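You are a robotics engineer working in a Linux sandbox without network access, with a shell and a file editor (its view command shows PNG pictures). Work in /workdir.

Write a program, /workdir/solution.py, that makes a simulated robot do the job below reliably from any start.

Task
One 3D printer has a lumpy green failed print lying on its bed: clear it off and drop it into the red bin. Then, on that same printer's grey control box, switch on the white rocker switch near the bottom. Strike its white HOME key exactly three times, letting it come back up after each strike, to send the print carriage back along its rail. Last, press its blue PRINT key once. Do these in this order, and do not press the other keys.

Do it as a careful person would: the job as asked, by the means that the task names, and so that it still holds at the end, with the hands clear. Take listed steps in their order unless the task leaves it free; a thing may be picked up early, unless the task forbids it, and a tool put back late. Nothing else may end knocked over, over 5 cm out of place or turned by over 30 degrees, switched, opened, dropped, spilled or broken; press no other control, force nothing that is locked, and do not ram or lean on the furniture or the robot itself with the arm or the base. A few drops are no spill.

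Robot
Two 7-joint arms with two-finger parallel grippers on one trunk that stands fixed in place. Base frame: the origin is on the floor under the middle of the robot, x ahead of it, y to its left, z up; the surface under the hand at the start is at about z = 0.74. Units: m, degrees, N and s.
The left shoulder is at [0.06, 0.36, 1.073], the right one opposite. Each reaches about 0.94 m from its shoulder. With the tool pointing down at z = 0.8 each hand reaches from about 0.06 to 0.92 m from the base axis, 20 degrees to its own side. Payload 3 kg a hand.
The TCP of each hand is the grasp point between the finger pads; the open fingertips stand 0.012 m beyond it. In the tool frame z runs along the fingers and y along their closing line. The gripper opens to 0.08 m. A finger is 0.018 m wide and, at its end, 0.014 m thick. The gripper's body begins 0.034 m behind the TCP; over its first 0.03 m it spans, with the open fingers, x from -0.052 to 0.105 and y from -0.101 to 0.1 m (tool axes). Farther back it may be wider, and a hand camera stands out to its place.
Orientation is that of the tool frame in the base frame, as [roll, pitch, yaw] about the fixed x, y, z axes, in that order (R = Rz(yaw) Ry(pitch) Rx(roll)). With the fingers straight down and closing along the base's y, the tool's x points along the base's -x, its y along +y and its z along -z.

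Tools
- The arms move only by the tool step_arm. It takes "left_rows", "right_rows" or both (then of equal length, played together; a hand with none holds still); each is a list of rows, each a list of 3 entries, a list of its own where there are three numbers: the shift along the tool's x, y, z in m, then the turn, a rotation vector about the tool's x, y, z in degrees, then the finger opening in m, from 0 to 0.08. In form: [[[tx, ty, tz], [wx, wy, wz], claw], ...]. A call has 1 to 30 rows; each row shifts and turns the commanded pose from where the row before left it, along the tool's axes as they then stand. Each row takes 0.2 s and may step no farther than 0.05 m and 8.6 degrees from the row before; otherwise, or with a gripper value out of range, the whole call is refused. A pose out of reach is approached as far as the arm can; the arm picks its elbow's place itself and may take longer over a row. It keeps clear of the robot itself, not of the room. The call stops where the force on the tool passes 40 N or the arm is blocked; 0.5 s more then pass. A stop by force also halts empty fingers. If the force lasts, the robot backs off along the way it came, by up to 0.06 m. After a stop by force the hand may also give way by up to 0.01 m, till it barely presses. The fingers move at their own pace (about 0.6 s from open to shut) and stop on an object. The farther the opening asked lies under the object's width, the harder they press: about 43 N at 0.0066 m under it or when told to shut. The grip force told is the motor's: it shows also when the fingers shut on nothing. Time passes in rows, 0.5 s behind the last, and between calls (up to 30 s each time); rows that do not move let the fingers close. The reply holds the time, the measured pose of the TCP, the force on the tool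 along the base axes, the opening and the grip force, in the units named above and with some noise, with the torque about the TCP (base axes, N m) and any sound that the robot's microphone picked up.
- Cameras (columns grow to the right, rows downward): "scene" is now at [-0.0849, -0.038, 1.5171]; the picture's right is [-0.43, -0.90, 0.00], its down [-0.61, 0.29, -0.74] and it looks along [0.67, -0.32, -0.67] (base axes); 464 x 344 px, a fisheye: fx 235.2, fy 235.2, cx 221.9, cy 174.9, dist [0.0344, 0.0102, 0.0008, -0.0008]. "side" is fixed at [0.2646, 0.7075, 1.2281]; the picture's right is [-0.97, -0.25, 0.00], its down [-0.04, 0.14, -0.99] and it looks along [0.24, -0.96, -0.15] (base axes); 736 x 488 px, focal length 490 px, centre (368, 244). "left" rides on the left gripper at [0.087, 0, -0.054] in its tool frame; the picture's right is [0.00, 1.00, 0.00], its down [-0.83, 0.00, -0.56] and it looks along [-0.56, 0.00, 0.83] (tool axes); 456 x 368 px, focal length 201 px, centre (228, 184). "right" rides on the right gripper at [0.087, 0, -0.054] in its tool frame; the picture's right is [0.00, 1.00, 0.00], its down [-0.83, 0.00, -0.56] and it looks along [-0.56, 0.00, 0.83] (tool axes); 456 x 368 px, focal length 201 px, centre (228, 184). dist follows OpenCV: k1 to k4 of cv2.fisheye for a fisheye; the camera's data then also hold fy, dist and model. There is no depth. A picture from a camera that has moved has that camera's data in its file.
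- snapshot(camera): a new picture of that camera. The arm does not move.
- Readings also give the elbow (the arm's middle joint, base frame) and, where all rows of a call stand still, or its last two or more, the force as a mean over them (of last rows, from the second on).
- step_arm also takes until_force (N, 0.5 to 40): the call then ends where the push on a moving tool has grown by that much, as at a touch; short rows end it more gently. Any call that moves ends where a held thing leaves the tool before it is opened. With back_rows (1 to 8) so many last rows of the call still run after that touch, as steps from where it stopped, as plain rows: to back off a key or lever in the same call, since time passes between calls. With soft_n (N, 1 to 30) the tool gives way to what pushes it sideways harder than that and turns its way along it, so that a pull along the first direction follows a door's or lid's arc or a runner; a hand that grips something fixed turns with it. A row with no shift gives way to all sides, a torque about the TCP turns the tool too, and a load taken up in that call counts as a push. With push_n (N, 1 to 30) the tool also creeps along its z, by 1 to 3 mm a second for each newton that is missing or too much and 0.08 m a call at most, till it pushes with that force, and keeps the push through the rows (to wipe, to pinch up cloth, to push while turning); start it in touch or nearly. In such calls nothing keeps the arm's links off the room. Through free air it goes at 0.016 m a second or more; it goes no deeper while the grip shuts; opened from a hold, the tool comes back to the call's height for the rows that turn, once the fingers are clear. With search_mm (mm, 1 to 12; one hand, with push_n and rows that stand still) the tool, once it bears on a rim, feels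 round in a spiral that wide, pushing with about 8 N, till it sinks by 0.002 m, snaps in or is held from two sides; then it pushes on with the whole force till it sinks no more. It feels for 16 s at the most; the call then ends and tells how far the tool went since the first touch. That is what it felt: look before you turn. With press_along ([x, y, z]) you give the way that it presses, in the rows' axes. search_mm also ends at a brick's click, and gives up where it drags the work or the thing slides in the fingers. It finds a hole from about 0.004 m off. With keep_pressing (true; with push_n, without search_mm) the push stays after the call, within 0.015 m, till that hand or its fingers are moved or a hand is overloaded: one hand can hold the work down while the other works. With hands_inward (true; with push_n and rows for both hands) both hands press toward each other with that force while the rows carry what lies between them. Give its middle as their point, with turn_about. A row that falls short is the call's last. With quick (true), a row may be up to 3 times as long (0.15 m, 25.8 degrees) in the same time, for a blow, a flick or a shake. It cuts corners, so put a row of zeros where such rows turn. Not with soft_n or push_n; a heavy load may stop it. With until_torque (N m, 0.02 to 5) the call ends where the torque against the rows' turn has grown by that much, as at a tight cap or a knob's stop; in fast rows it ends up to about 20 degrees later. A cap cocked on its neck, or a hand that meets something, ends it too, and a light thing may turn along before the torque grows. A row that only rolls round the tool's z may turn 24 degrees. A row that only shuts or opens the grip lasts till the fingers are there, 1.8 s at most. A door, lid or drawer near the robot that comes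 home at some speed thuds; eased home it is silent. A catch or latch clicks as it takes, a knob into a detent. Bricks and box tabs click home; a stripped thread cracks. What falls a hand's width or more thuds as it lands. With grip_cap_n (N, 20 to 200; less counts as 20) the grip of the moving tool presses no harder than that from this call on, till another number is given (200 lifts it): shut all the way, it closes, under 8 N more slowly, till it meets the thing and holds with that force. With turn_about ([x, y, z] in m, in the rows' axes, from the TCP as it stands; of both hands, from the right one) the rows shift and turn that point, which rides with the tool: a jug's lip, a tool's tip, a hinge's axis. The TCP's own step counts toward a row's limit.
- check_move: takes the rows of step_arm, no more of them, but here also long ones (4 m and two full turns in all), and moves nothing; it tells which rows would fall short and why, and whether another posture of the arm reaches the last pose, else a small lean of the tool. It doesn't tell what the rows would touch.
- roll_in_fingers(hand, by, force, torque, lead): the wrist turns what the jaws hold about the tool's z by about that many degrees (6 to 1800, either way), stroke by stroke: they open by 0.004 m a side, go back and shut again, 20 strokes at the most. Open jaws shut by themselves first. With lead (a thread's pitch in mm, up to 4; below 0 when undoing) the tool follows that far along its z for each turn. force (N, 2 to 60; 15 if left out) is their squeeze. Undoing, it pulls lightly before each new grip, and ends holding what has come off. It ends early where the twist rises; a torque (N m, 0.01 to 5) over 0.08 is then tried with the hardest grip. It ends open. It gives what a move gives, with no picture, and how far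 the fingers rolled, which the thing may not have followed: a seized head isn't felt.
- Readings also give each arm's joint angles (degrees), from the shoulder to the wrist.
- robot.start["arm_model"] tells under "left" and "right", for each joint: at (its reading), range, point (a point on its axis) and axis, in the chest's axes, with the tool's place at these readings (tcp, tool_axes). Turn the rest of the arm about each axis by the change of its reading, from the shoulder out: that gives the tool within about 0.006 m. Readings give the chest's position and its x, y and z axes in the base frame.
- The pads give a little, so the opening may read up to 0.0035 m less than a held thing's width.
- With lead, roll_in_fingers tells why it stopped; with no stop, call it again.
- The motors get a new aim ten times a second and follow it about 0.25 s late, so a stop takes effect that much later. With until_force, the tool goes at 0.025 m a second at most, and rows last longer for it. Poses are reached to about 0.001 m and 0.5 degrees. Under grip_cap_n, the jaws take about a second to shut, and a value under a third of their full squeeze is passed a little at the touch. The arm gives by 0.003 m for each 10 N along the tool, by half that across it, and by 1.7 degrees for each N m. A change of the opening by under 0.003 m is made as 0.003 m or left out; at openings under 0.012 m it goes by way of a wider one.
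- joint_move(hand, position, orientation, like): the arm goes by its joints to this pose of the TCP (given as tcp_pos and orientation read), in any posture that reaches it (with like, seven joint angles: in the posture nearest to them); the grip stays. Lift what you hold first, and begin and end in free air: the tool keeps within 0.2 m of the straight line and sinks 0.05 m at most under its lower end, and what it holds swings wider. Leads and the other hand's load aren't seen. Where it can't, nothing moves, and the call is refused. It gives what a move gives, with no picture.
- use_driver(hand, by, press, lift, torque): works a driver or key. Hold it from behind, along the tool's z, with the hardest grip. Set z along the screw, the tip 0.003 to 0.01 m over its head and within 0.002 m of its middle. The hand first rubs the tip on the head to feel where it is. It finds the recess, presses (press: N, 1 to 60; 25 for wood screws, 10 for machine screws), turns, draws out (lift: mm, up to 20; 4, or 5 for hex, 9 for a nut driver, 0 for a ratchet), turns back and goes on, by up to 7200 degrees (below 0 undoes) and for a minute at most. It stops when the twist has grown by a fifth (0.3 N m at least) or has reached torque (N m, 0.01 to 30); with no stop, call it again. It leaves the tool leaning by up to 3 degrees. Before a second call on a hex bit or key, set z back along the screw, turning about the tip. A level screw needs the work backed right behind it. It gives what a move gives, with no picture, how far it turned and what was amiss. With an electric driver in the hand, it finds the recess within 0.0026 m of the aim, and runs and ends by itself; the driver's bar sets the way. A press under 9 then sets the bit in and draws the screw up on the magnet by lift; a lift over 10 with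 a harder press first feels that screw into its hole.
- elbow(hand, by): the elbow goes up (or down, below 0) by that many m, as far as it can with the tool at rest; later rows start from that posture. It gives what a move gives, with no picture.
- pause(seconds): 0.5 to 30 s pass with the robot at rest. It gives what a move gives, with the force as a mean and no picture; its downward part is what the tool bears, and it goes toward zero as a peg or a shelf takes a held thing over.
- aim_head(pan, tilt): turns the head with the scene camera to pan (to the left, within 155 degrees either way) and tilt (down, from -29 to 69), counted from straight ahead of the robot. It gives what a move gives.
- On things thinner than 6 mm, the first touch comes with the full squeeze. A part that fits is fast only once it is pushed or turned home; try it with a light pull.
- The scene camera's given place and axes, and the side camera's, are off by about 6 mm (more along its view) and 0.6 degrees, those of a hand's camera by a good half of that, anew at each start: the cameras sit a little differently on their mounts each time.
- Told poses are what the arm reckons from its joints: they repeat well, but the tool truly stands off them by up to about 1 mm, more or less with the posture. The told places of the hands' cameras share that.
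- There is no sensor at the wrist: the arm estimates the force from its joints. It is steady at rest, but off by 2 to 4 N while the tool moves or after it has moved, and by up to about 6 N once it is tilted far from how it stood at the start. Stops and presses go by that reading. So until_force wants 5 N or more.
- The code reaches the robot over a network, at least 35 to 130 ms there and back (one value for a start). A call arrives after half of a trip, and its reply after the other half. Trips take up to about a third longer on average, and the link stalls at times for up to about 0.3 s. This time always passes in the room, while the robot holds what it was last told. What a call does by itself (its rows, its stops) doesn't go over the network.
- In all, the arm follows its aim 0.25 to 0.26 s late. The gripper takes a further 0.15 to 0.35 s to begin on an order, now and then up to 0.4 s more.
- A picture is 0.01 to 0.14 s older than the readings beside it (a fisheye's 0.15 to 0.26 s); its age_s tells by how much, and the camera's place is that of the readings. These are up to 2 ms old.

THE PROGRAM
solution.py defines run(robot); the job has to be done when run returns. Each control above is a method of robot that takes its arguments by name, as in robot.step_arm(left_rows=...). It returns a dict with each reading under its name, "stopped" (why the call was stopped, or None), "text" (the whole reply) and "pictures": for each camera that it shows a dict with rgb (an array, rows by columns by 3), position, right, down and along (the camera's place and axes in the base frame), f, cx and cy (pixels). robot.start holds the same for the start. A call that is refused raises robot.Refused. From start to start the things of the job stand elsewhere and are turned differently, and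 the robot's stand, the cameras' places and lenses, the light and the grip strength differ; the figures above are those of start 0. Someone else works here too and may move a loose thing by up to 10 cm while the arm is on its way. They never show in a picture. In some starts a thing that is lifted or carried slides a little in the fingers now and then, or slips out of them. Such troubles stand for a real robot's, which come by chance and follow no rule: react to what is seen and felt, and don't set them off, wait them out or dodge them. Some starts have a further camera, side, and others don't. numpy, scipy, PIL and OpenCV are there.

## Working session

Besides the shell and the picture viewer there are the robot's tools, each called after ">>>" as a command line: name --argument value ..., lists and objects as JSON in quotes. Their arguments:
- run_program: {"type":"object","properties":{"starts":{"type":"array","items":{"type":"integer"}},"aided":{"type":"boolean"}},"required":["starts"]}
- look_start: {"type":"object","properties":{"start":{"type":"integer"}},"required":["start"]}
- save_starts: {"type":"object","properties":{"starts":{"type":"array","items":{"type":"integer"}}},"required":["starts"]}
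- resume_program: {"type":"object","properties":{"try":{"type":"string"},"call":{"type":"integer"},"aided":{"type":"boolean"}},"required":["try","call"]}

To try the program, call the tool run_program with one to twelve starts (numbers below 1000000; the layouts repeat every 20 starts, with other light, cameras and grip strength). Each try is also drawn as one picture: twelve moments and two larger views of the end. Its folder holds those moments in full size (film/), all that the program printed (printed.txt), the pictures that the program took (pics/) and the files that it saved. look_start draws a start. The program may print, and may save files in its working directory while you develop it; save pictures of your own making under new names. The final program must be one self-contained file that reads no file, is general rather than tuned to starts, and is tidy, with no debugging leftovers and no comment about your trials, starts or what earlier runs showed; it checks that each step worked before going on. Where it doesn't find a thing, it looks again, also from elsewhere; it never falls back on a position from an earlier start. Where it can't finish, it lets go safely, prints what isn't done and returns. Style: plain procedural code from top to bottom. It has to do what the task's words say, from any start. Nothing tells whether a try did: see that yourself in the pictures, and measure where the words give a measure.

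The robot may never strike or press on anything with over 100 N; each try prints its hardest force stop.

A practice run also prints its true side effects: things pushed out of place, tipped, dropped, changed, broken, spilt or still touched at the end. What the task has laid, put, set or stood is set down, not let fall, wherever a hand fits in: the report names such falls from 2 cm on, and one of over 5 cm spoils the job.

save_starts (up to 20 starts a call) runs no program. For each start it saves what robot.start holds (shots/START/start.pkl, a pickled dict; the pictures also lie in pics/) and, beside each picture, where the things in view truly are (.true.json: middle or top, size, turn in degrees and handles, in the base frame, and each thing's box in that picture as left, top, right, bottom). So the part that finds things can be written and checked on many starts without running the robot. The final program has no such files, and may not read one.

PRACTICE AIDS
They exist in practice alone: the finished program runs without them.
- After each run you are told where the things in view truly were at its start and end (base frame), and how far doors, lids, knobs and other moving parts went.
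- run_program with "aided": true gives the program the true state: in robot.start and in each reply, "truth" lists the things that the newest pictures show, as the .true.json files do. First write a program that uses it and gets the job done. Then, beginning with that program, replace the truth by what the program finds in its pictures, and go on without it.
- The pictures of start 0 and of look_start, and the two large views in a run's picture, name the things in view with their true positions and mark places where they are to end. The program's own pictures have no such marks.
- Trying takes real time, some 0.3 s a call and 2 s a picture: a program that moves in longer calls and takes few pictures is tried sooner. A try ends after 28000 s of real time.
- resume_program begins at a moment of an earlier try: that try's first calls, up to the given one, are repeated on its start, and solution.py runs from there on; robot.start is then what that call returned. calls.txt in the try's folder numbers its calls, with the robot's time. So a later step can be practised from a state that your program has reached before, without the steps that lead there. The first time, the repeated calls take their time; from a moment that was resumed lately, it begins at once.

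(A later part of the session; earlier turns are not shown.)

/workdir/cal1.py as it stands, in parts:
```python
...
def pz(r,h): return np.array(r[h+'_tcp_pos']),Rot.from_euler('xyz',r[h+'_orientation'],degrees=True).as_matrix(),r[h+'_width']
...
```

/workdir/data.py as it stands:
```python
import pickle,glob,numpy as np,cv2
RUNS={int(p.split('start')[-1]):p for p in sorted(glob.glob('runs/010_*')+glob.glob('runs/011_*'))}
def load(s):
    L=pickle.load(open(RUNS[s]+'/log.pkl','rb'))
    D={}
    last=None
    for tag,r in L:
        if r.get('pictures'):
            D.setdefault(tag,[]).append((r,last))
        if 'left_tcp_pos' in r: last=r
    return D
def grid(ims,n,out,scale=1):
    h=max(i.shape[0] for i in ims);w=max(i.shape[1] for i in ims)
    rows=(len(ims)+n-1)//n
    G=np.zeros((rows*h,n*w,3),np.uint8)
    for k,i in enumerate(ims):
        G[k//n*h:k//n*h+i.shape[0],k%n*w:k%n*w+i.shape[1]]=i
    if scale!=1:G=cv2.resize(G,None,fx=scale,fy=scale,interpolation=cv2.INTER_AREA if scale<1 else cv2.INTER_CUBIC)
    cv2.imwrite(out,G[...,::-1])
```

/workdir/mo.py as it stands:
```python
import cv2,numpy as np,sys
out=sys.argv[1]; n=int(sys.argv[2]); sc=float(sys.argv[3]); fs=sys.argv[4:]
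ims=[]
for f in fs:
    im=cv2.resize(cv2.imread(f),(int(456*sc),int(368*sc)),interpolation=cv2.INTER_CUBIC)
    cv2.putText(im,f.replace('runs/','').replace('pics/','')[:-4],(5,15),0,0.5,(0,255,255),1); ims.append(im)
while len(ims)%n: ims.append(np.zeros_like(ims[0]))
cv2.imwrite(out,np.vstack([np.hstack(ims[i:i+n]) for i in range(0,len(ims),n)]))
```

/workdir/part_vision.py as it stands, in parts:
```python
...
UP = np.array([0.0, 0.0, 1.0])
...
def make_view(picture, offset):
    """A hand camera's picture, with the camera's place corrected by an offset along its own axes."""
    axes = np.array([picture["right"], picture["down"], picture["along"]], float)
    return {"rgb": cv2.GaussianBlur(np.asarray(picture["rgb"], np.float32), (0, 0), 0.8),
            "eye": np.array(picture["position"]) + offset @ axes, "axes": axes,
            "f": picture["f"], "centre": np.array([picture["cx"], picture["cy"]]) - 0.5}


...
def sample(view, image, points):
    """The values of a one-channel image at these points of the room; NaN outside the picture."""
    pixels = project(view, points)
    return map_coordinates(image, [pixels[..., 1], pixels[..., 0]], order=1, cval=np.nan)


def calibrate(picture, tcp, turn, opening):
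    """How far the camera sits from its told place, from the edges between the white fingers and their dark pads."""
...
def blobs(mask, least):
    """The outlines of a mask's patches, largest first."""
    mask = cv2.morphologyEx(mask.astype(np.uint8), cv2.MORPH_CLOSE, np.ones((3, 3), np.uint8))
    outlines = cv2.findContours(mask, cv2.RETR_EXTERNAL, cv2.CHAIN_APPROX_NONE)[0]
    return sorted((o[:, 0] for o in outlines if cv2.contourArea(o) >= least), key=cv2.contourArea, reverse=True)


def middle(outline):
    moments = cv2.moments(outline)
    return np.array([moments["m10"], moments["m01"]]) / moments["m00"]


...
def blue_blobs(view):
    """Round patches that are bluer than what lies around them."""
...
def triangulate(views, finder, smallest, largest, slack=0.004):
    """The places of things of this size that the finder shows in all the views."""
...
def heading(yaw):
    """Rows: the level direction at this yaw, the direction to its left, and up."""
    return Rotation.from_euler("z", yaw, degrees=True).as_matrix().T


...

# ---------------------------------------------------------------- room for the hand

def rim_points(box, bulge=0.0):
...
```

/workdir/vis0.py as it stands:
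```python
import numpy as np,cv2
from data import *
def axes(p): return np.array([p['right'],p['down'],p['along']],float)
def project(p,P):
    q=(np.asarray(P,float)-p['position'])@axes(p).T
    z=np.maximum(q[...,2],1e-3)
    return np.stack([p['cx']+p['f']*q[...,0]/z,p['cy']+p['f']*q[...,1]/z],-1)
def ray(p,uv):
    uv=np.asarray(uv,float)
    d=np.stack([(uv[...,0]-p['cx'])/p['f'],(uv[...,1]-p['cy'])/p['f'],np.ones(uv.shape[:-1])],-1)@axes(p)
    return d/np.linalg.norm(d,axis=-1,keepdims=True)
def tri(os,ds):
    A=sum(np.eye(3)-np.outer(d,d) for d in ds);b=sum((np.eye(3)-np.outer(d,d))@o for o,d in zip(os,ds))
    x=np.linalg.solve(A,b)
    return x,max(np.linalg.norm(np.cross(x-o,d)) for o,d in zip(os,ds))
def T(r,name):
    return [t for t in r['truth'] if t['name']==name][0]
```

View /workdir/v/a.png

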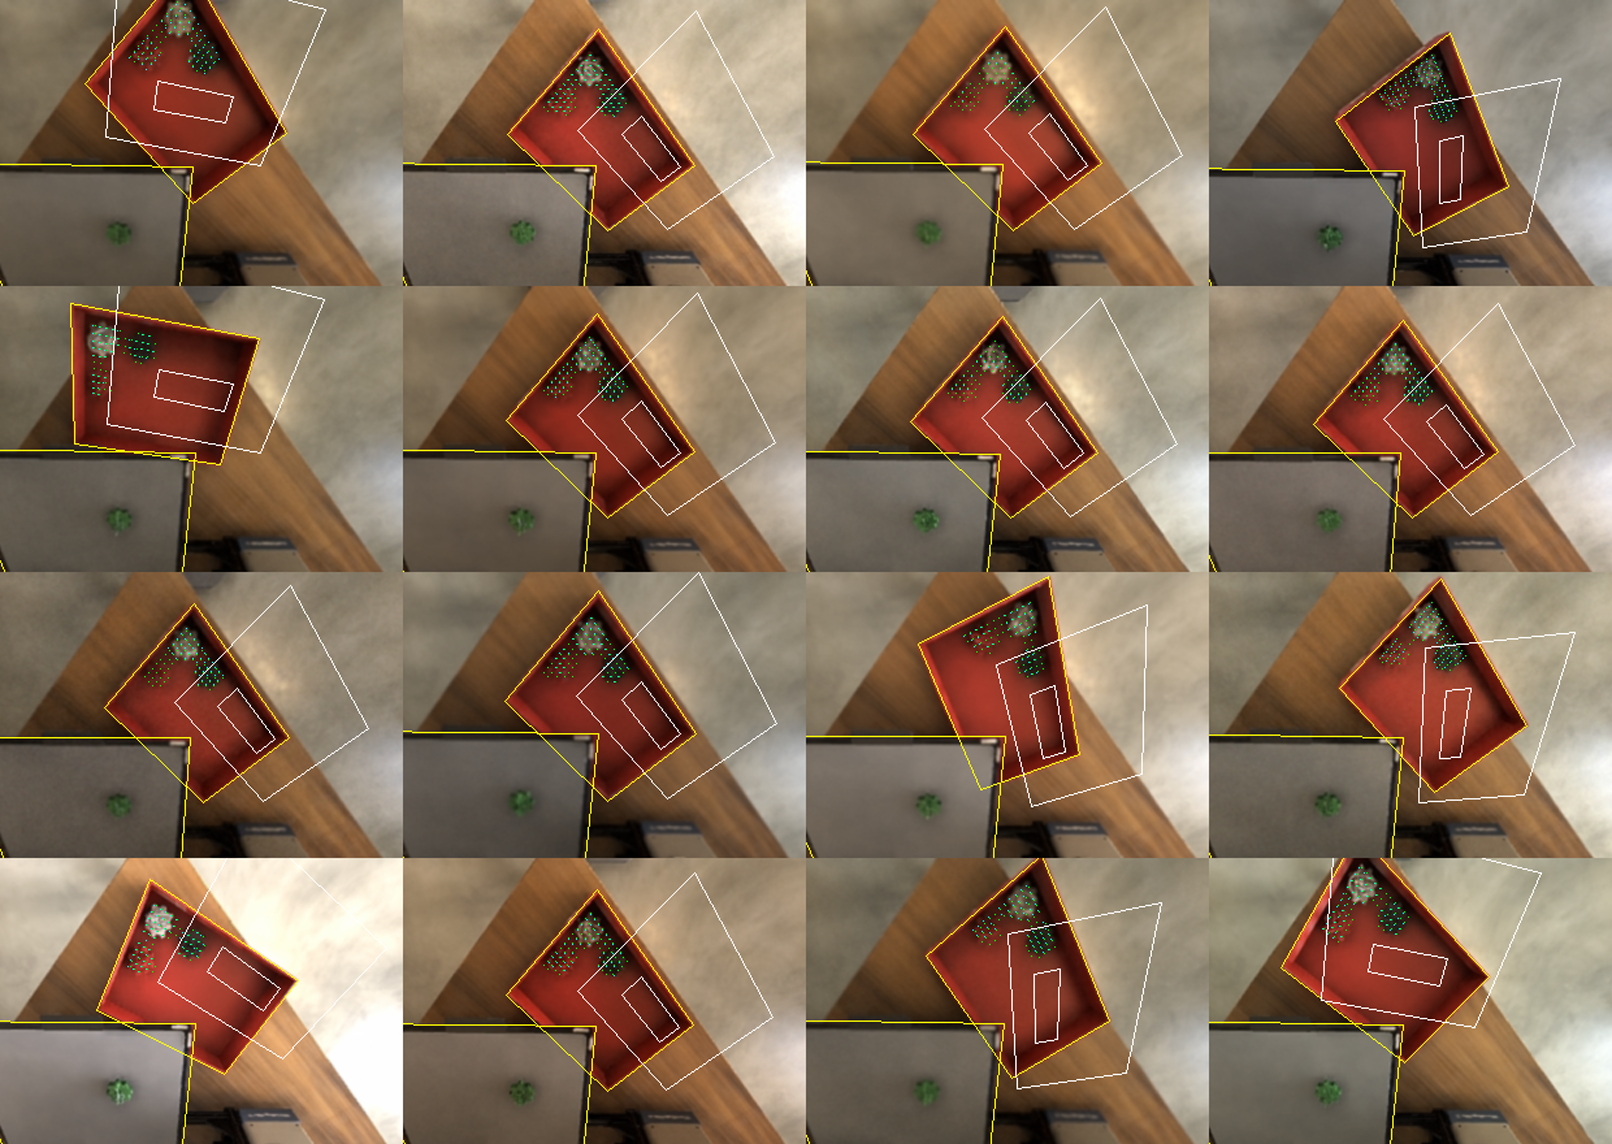

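```bash
cd /workdir && python - <<'E'
s=open('part_vision.py').read()
a=s.index('\n# ---------------------------------------------------------------- room for the hand')
s=s[:a]+'''
def panel_points(origin, yaw, left, right, above, below, step=0.001):
    """A grid on the upright panel round a point of it, laid out as one sees it from the front."""
    aside, rise = np.meshgrid(np.arange(left, -right, -step), np.arange(above, -below, -step))
    return origin + aside[..., None] * heading(yaw)[1] + rise[..., None] * UP


def white_controls(view, origin, yaw, above, below):
    """The bright, key-sized patches on the panel's upright line through a point, from the top down."""
    points = panel_points(origin, yaw, 0.05, 0.025, above + 0.02, below + 0.02)
    grey = np.nan_to_num(sample(view, view["rgb"].mean(2), points))
    panel = cv2.medianBlur(np.uint8(grey), 41).astype(float)
    found = []
    for outline in blobs(cv2.morphologyEx(np.uint8(grey > 1.15 * panel + 3), cv2.MORPH_OPEN, np.ones((5, 5))), 50):
        _, _, width, height = cv2.boundingRect(outline)
        column, row = middle(outline)
        point = points[0, 0] - 0.001 * (column * heading(yaw)[1] + row * UP)
        if 9 <= width <= 26 and 7 <= height <= 42 and abs(column - 50) < 14 and -below < (point - origin)[2] < above:
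            found.append(point)
    return sorted(found, key=lambda point: -point[2])


def word_shape(ink):
    """A word's ink, cut out and brought to a common size."""
    left, top, width, height = cv2.boundingRect(np.uint8(ink > 0.5 * ink.max()))
    shape = cv2.resize(np.float32(ink[top:top + height, left:left + width]), (64, 16), interpolation=cv2.INTER_AREA)
    shape = cv2.GaussianBlur(shape, (0, 0), 1.2)
    shape -= shape.mean()
    return shape / (np.linalg.norm(shape) + 1e-9)


def label_match(view, key, yaw, word):
    """How well the label to the left of a key matches this word, 1 at best."""
    points = panel_points(key + 0.004 * heading(yaw)[0], yaw, 0.058, -0.013, 0.012, 0.012, 0.00025)
    grey = np.nan_to_num(sample(view, view["rgb"].mean(2), points))
    ink = np.maximum(np.percentile(grey, 70, axis=0) - grey, 0)
    if ink.max() < 8:
        return 0.0
    model = np.zeros((80, 260), np.uint8)
    cv2.putText(model, word, (10, 60), cv2.FONT_HERSHEY_SIMPLEX, 2, 255, 7, cv2.LINE_AA)
    return float((word_shape(ink) * word_shape(model)).sum())

'''+s[a:]
open('part_vision.py','w').write(s)
E
cat > t3.py <<'E'
from data import *
import part_vision as V
from cal1 import pz
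np.set_printoptions(precision=1,suppress=True,linewidth=220)
def T(r,name): return [t for t in r['truth'] if t['name']==name][0]
ims=[]
for s in sorted(RUNS):
    D=load(s);st=D['start'][0][0]
    off=V.calibrate(st['pictures']['left'],*pz(st,'left'))
    W={t:V.make_view(D[t][-1][0]['pictures']['left'],off) for t in ['K1','K2','K3','K4']}
    tr={n:np.array(T(D['K1'][0][0],'near printer '+n)['centre']) for n in ('print button','home button','power switch')}
    P=V.triangulate([W['K1'],W['K2']],V.blue_blobs,0.01,0.03)
    key=min(P,key=lambda p:np.linalg.norm(p-tr['print button']))
    k3=V.triangulate([W['K2'],W['K3']],V.blue_blobs,0.01,0.03)[0]
    c=V.white_controls(W['K2'],k3,0,-0.02,k3[2]-0.78)
    c1=V.white_controls(W['K1'],k3,0,-0.02,k3[2]-0.78)
    c3=V.white_controls(W['K3'],k3,0,-0.02,k3[2]-0.78)
    r=V.white_controls(W['K4'],c[-1],0,0.02,0.02)
    print(s,[len(V.blue_blobs(W[t])) for t in W],len(P),(key-tr['print button'])*1000,(k3-tr['print button'])*1000,len(c1),len(c),len(c3),'home',(c3[0]-tr['home button'])[1:]*1000,'rock',(c[-1]-tr['power switch'])[1:]*1000,[(x-tr['power switch'])[1:]*1000 for x in r],
       np.array([V.label_match(W['K2'],x,0,'HOME') for x in c[:3]])*100,np.array([V.label_match(W['K3'],x,0,'HOME') for x in c[:3]])*100)
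    for t in ('K2','K3','K4'):
        if s<8: ims.append(np.uint8(np.nan_to_num(np.dstack([V.sample(W[t],ch,V.panel_points(k3,0,0.07,0.03,0.03,0.35)) for ch in cv2.split(W[t]['rgb'])]))))
grid(ims,12,'v/a.png',1.4)
E
python t3.py
```

```text
0 [5, 2, 2, 0] 2 [ 0.1  0.8 -0.6] [-1.3  0.6 -0.4] 4 4 3 home [-0.1 -2.9] rock [ 1.7 -7.4] [array([ 0.4, -3.1])] [36.1 15.3  9.9] [43.4 11.   7.8]
1 [3, 2, 2, 0] 1 [ 1.  -0.9  0.8] [-1.  -1.1  1.1] 4 4 4 home [-1.4 -1. ] rock [-0.6 -3.7] [array([-1.1, -2.2])] [34.  18.5 -1.8] [19.7 10.1  1.7]
2 [2, 2, 2, 0] 1 [ 0.9  1.2 -0.6] [ 2.8  1.5 -1.1] 4 4 3 home [ 0.7 -4. ] rock [  1.3 -12.6] [array([ 2.2, -5. ])] [24.4 17.8  6.9] [4.7 0.5 6.8]
3 [3, 2, 2, 0] 2 [-1.  -2.4  0.7] [ 1.6 -2.1 -0.2] 4 4 3 home [-2.2 -3.6] rock [-0.7 -5.8] [array([-1.5, -4.2])] [26.9 12.4  2.9] [4.9 2.4 2.1]
4 [4, 2, 3, 0] 2 [ 1.2  0.4 -1.1] [ 0.5  0.2 -0.1] 4 4 3 home [-0.2 -1.9] rock [  1.5 -10.7] [array([ 0.5, -3.4])] [48.5 17.8  6.2] [46.9  9.7 15.9]
5 [4, 3, 2, 0] 2 [-3.7 -0.5  0.3] [ 0.6  0.2 -1. ] 4 4 3 home [-0.3 -3.7] rock [-1.2 -8.8] [array([ 0.4, -4.7])] [41.1 15.3 13.4] [20.6 -0.6  6.7]
6 [1, 2, 2, 0] 1 [-1.5  1.   1. ] [-0.6  1.3  0.6] 4 4 3 home [ 0.2 -1.7] rock [ 0.6 -6.1] [array([ 1.2, -2.6])] [46.5 16.6  0.4] [37.2  5.6 13.7]
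7 [2, 2, 2, 0] 1 [ 1.1  0.5 -0.5] [-2.2 -0.1  1. ] 4 4 3 home [-0.2 -0.5] rock [ 2.5 -5.2] [array([-0.1, -0.5])] [40.5 16.6  7.4] [68.5 21.3  0.6]
8 [1, 2, 2, 0] 1 [4.2 0.6 0.5] [0.9 0.3 1.1] 4 4 3 home [-0.3 -0.1] rock [-0.4 -3.8] [array([ 0.1, -0.8])] [49.1 14.6 12.8] [42.   8.4  7.3]
9 [2, 2, 3, 0] 1 [ 1.3  0.1 -0.7] [ 1.2 -0.1 -0.2] 4 4 3 home [-0.1 -3.1] rock [ 3.5 -9.2] [array([ 0.8, -4.3])] [48.  14.3  6.7] [38.5  2.7  5.5]
10 [4, 2, 2, 0] 1 [ 0.  -0.  -1.2] [ 2.1  0.4 -2. ] 4 4 3 home [-0.1 -5.2] rock [  1.4 -12. ] [array([ 1.2, -4.8])] [43.5 11.5 11.1] [30.4 -3.1  2.4]
11 [1, 2, 2, 0] 1 [-2.1 -0.6  0.4] [ 1.6  0.1 -1.1] 4 4 3 home [-0.4 -3.5] rock [ 0.1 -9.4] [array([ 1. , -5.4])] [46.3 17.7 17. ] [31.7  3.6  4.1]
12 [2, 2, 2, 0] 1 [-0.   3.1  0.2] [-2.9  2.8  1.2] 4 5 4 home [2.4 0.5] rock [-12.4 -94.7] [array([ -24.5, -108.1])] [43.1 24.7  5. ] [62.3 23.   3.9]
13 [4, 2, 2, 0] 1 [-0.8  0.  -1.6] [-2.  -0.1 -1.1] 4 4 3 home [-0.1 -2.5] rock [ 1.3 -7.4] [array([-0.2, -2.9])] [58.  17.6  5.9] [53.1 11.7  6.8]
14 [2, 2, 2, 0] 1 [ 0.4 -2.1  0.5] [ 0.3 -2.1  0.6] 4 3 3 home [-2.  -1.6] rock [ -5.9 122.9] [] [21.8 21.7  0.3] [1.2 6.9 2.4]
15 [2, 2, 2, 0] 2 [2.2 1.8 2.9] [2.4 1.9 2.5] 4 4 3 home [1.8 0.4] rock [ 4.  -4.2] [array([ 2.2, -0.4])] [28.3 12.5  4.1] [42.8 10.1  1.5]
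```

View /workdir/v/a.png

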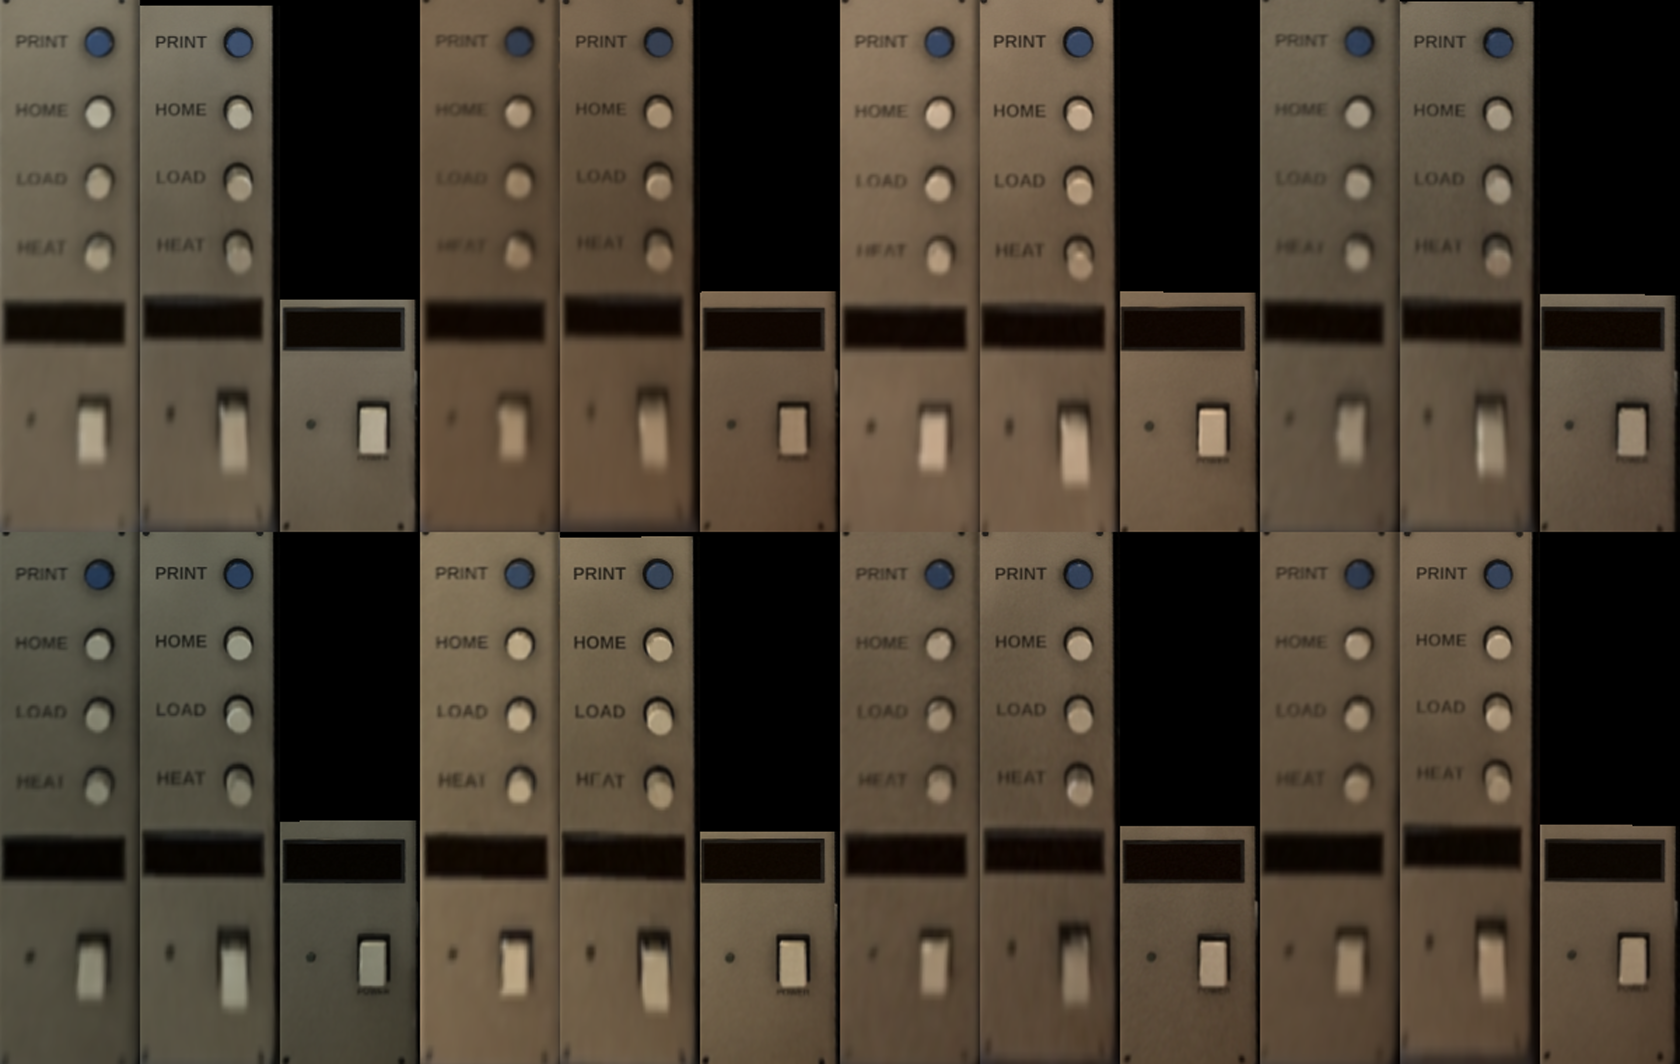

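```bash
cd /workdir && cat > t4.py <<'E'
from data import *
import part_vision as V
from part_vision import *
from cal1 import pz
np.set_printoptions(precision=0,suppress=True,linewidth=220)
def T(r,name): return [t for t in r['truth'] if t['name']==name][0]
def word_shape(ink):
    left, top, width, height = cv2.boundingRect(np.uint8(ink > 0.45 * ink.max()))
    shape = cv2.resize(np.float32(ink[top:top + height, left:left + width]), (64, 16), interpolation=cv2.INTER_AREA)
    shape = cv2.GaussianBlur(shape, (0, 0), 1.2)
    shape -= cv2.GaussianBlur(shape, (0, 0), 5)
    return shape / (np.linalg.norm(shape) + 1e-9)
def model(word):
    letters=[]
    for ch in word:
        m = np.zeros((80, 80), np.uint8)
        cv2.putText(m, ch, (10, 60), cv2.FONT_HERSHEY_SIMPLEX, 2, 255, 8, cv2.LINE_AA)
        l,t,w,h=cv2.boundingRect(m); letters.append(m[:,l-3:l+w+3])
    return np.hstack(letters)
def label(view,key,yaw):
    points = panel_points(key + 0.006 * heading(yaw)[0], yaw, 0.066, -0.016, 0.012, 0.012, 0.00025)
    grey = np.nan_to_num(sample(view, view["rgb"].mean(2), points))
    paper=cv2.morphologyEx(np.float32(grey),cv2.MORPH_CLOSE,np.ones((61,1)))
    ink = paper-grey
    return word_shape(ink),grey
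ims=[]
for s in sorted(RUNS):
    D=load(s);st=D['start'][0][0]
    off=V.calibrate(st['pictures']['left'],*pz(st,'left'))
    W={t:V.make_view(D[t][-1][0]['pictures']['left'],off) for t in ['K1','K2','K3','K4']}
    k3=V.triangulate([W['K2'],W['K3']],V.blue_blobs,0.01,0.03)[0]-[0.003,0,0]
    out=[]
    for t in ('K2','K3'):
        c=V.white_controls(W[t],k3,0,-0.02,0.2)
        L=[label(W[t],x,0) for x in c]
        out.append(np.array([(l*word_shape(model('HOME'))).sum() for l,_ in L])*100)
        if s<8: ims+=[np.uint8(np.dstack([np.vstack([g,cv2.resize(np.clip(128+l*1500,0,255),(g.shape[1],50))])]*3)) for l,g in L]
    print(s,*out)
ims.append(np.uint8(np.dstack([cv2.resize(np.clip(128+word_shape(model('HOME'))*1500,0,255),(200,50))]*3)))
grid(ims,12,'v/a.png',0.75)
E
python t4.py
```

```text
0 [66.  9.  5.] [89. 11.  1.]
1 [23.  5. -4.] [24.  7. -5.]
2 [62. 12. -0.] [86. 14.  9.]
3 [40.  6.  0.] [28. 10. -3.]
4 [75. 15. -3.] [93. 14. 23.]
5 [84. 13.  0.] [93. 15. 14.]
6 [72. 11.  5.] [88. 11. 15.]
7 [47.  8.  5.] [88. 14.  2.]
8 [66. 11.  4.] [89. 15.  1.]
9 [71. 11. -4.] [85. 14.  0.]
10 [70. 11.  7.] [91. 13.  7.]
11 [73. 13.  8.] [91. 17. 17.]
12 [56. 14.  2.] [86. 16.  4.]
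13 [78. 12. 10.] [91. 12. -0.]
14 [42. 14.  2.] [22. 10. -6.]
15 [33. 11. -1.] [85. 14.  4.]
```

View /workdir/v/a.png

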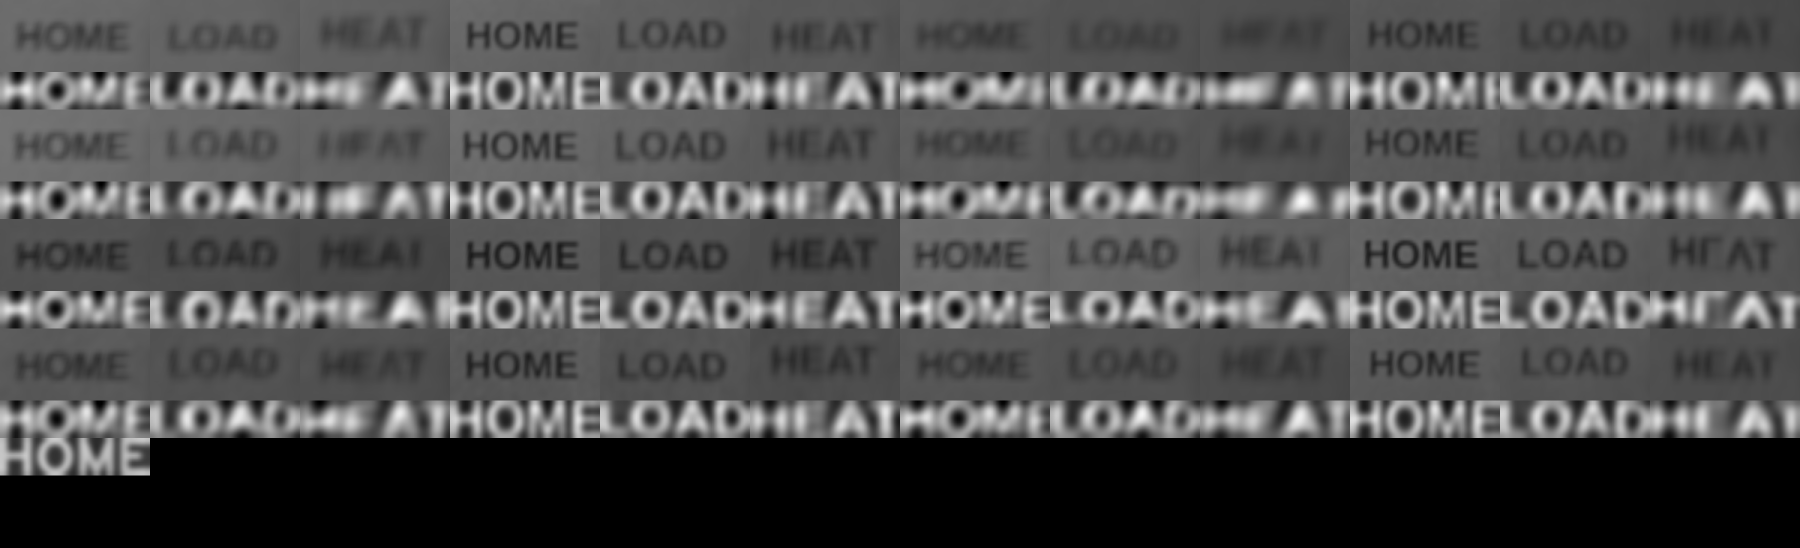

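```bash
cd /workdir && python - <<'E'
s=open('part_vision.py').read()
a=s.index('def word_shape');b=s.index('\n# ---------------------------------------------------------------- room for the hand')
s=s[:a]+'''def strokes(image):
    return cv2.GaussianBlur(image, (0, 0), 1.2) - cv2.GaussianBlur(image, (0, 0), 5.0, sigmaY=1.2)


def label_match(view, key, yaw, word):
    """How well the label to the left of a key matches this word, 1 at best."""
    points = panel_points(key + 0.006 * heading(yaw)[0], yaw, 0.068, -0.014, 0.014, 0.014, 0.0005)
    label = strokes(np.float32(-np.nan_to_num(sample(view, view["rgb"].mean(2), points))))
    letters = []
    for letter in word:
        sheet = cv2.putText(np.zeros((80, 80), np.uint8), letter, (10, 60), cv2.FONT_HERSHEY_SIMPLEX, 2, 255, 8)
        left, top, width, height = cv2.boundingRect(sheet)
        letters.append(sheet[12:66, left - 3:left + width + 3])
    model = np.float32(np.hstack(letters))
    shapes = (np.pad(cv2.resize(model, (width, width // 4), interpolation=cv2.INTER_AREA), 3)
              for width in range(60, 92, 2))
    return max(cv2.matchTemplate(label, strokes(shape), cv2.TM_CCOEFF_NORMED).max() for shape in shapes)

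'''+s[b:]
s=s.replace("        left, top, width, height = cv2.boundingRect(sheet)","        left, _, width, _ = cv2.boundingRect(sheet)")
open('part_vision.py','w').write(s)
E
cat > t4.py <<'E'
from data import *
import part_vision as V
from cal1 import pz
np.set_printoptions(precision=0,suppress=True,linewidth=220)
for s in sorted(RUNS):
    D=load(s);st=D['start'][0][0]
    off=V.calibrate(st['pictures']['left'],*pz(st,'left'))
    W={t:V.make_view(D[t][-1][0]['pictures']['left'],off) for t in ['K1','K2','K3','K4']}
    k3=V.triangulate([W['K2'],W['K3']],V.blue_blobs,0.01,0.03)[0]-[0.003,0,0]
    out=[]
    for t in ('K1','K2','K3'):
        c=V.white_controls(W[t],k3,0,-0.02,0.2)
        out.append(np.array([V.label_match(W[t],x,0,'HOME') for x in c])*100)
    print(s,*out)
E
python t4.py; python mo.py v/a.png 5 0.8 runs/003_start0/pics/0{12,15,18,21,44}_left.png
```

```text
0 [70. 29. 20.] [83. 31. 33.] [89. 44. 42.]
1 [56. 29. 19.] [74. 30. 27.] [86. 36. 39.]
2 [71. 28. 21.] [81. 33. 34.] [91. 43. 45.]
3 [60. 32. 19.] [79. 29. 32.] [90. 37. 39.]
4 [69. 31. 23.] [85. 36. 37.] [89. 39. 42.]
5 [74. 29. 23.] [87. 36. 37.] [90. 39. 42.]
6 [72. 32. 22.] [83. 30. 37.] [90. 41. 43.]
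7 [69. 31. 22.] [82. 32. 30.] [92. 37. 40.]
8 [73. 31. 24.] [82. 35. 38.] [91. 42. 45.]
9 [68. 32. 22.] [82. 29. 36.] [92. 45. 42.]
10 [71. 28. 23.] [84. 31. 34.] [90. 42. 41.]
11 [72. 31. 22.] [84. 31. 39.] [92. 40. 41.]
12 [61. 30. 20.] [79. 28. 35.] [90. 34. 39.]
13 [73. 27. 21.] [86. 33. 36.] [90. 40. 42.]
14 [71. 28. 21.] [80. 29. 33.] [91. 39. 40.]
15 [70. 30. 21.] [82. 32. 35.] [91. 40. 40.]
```

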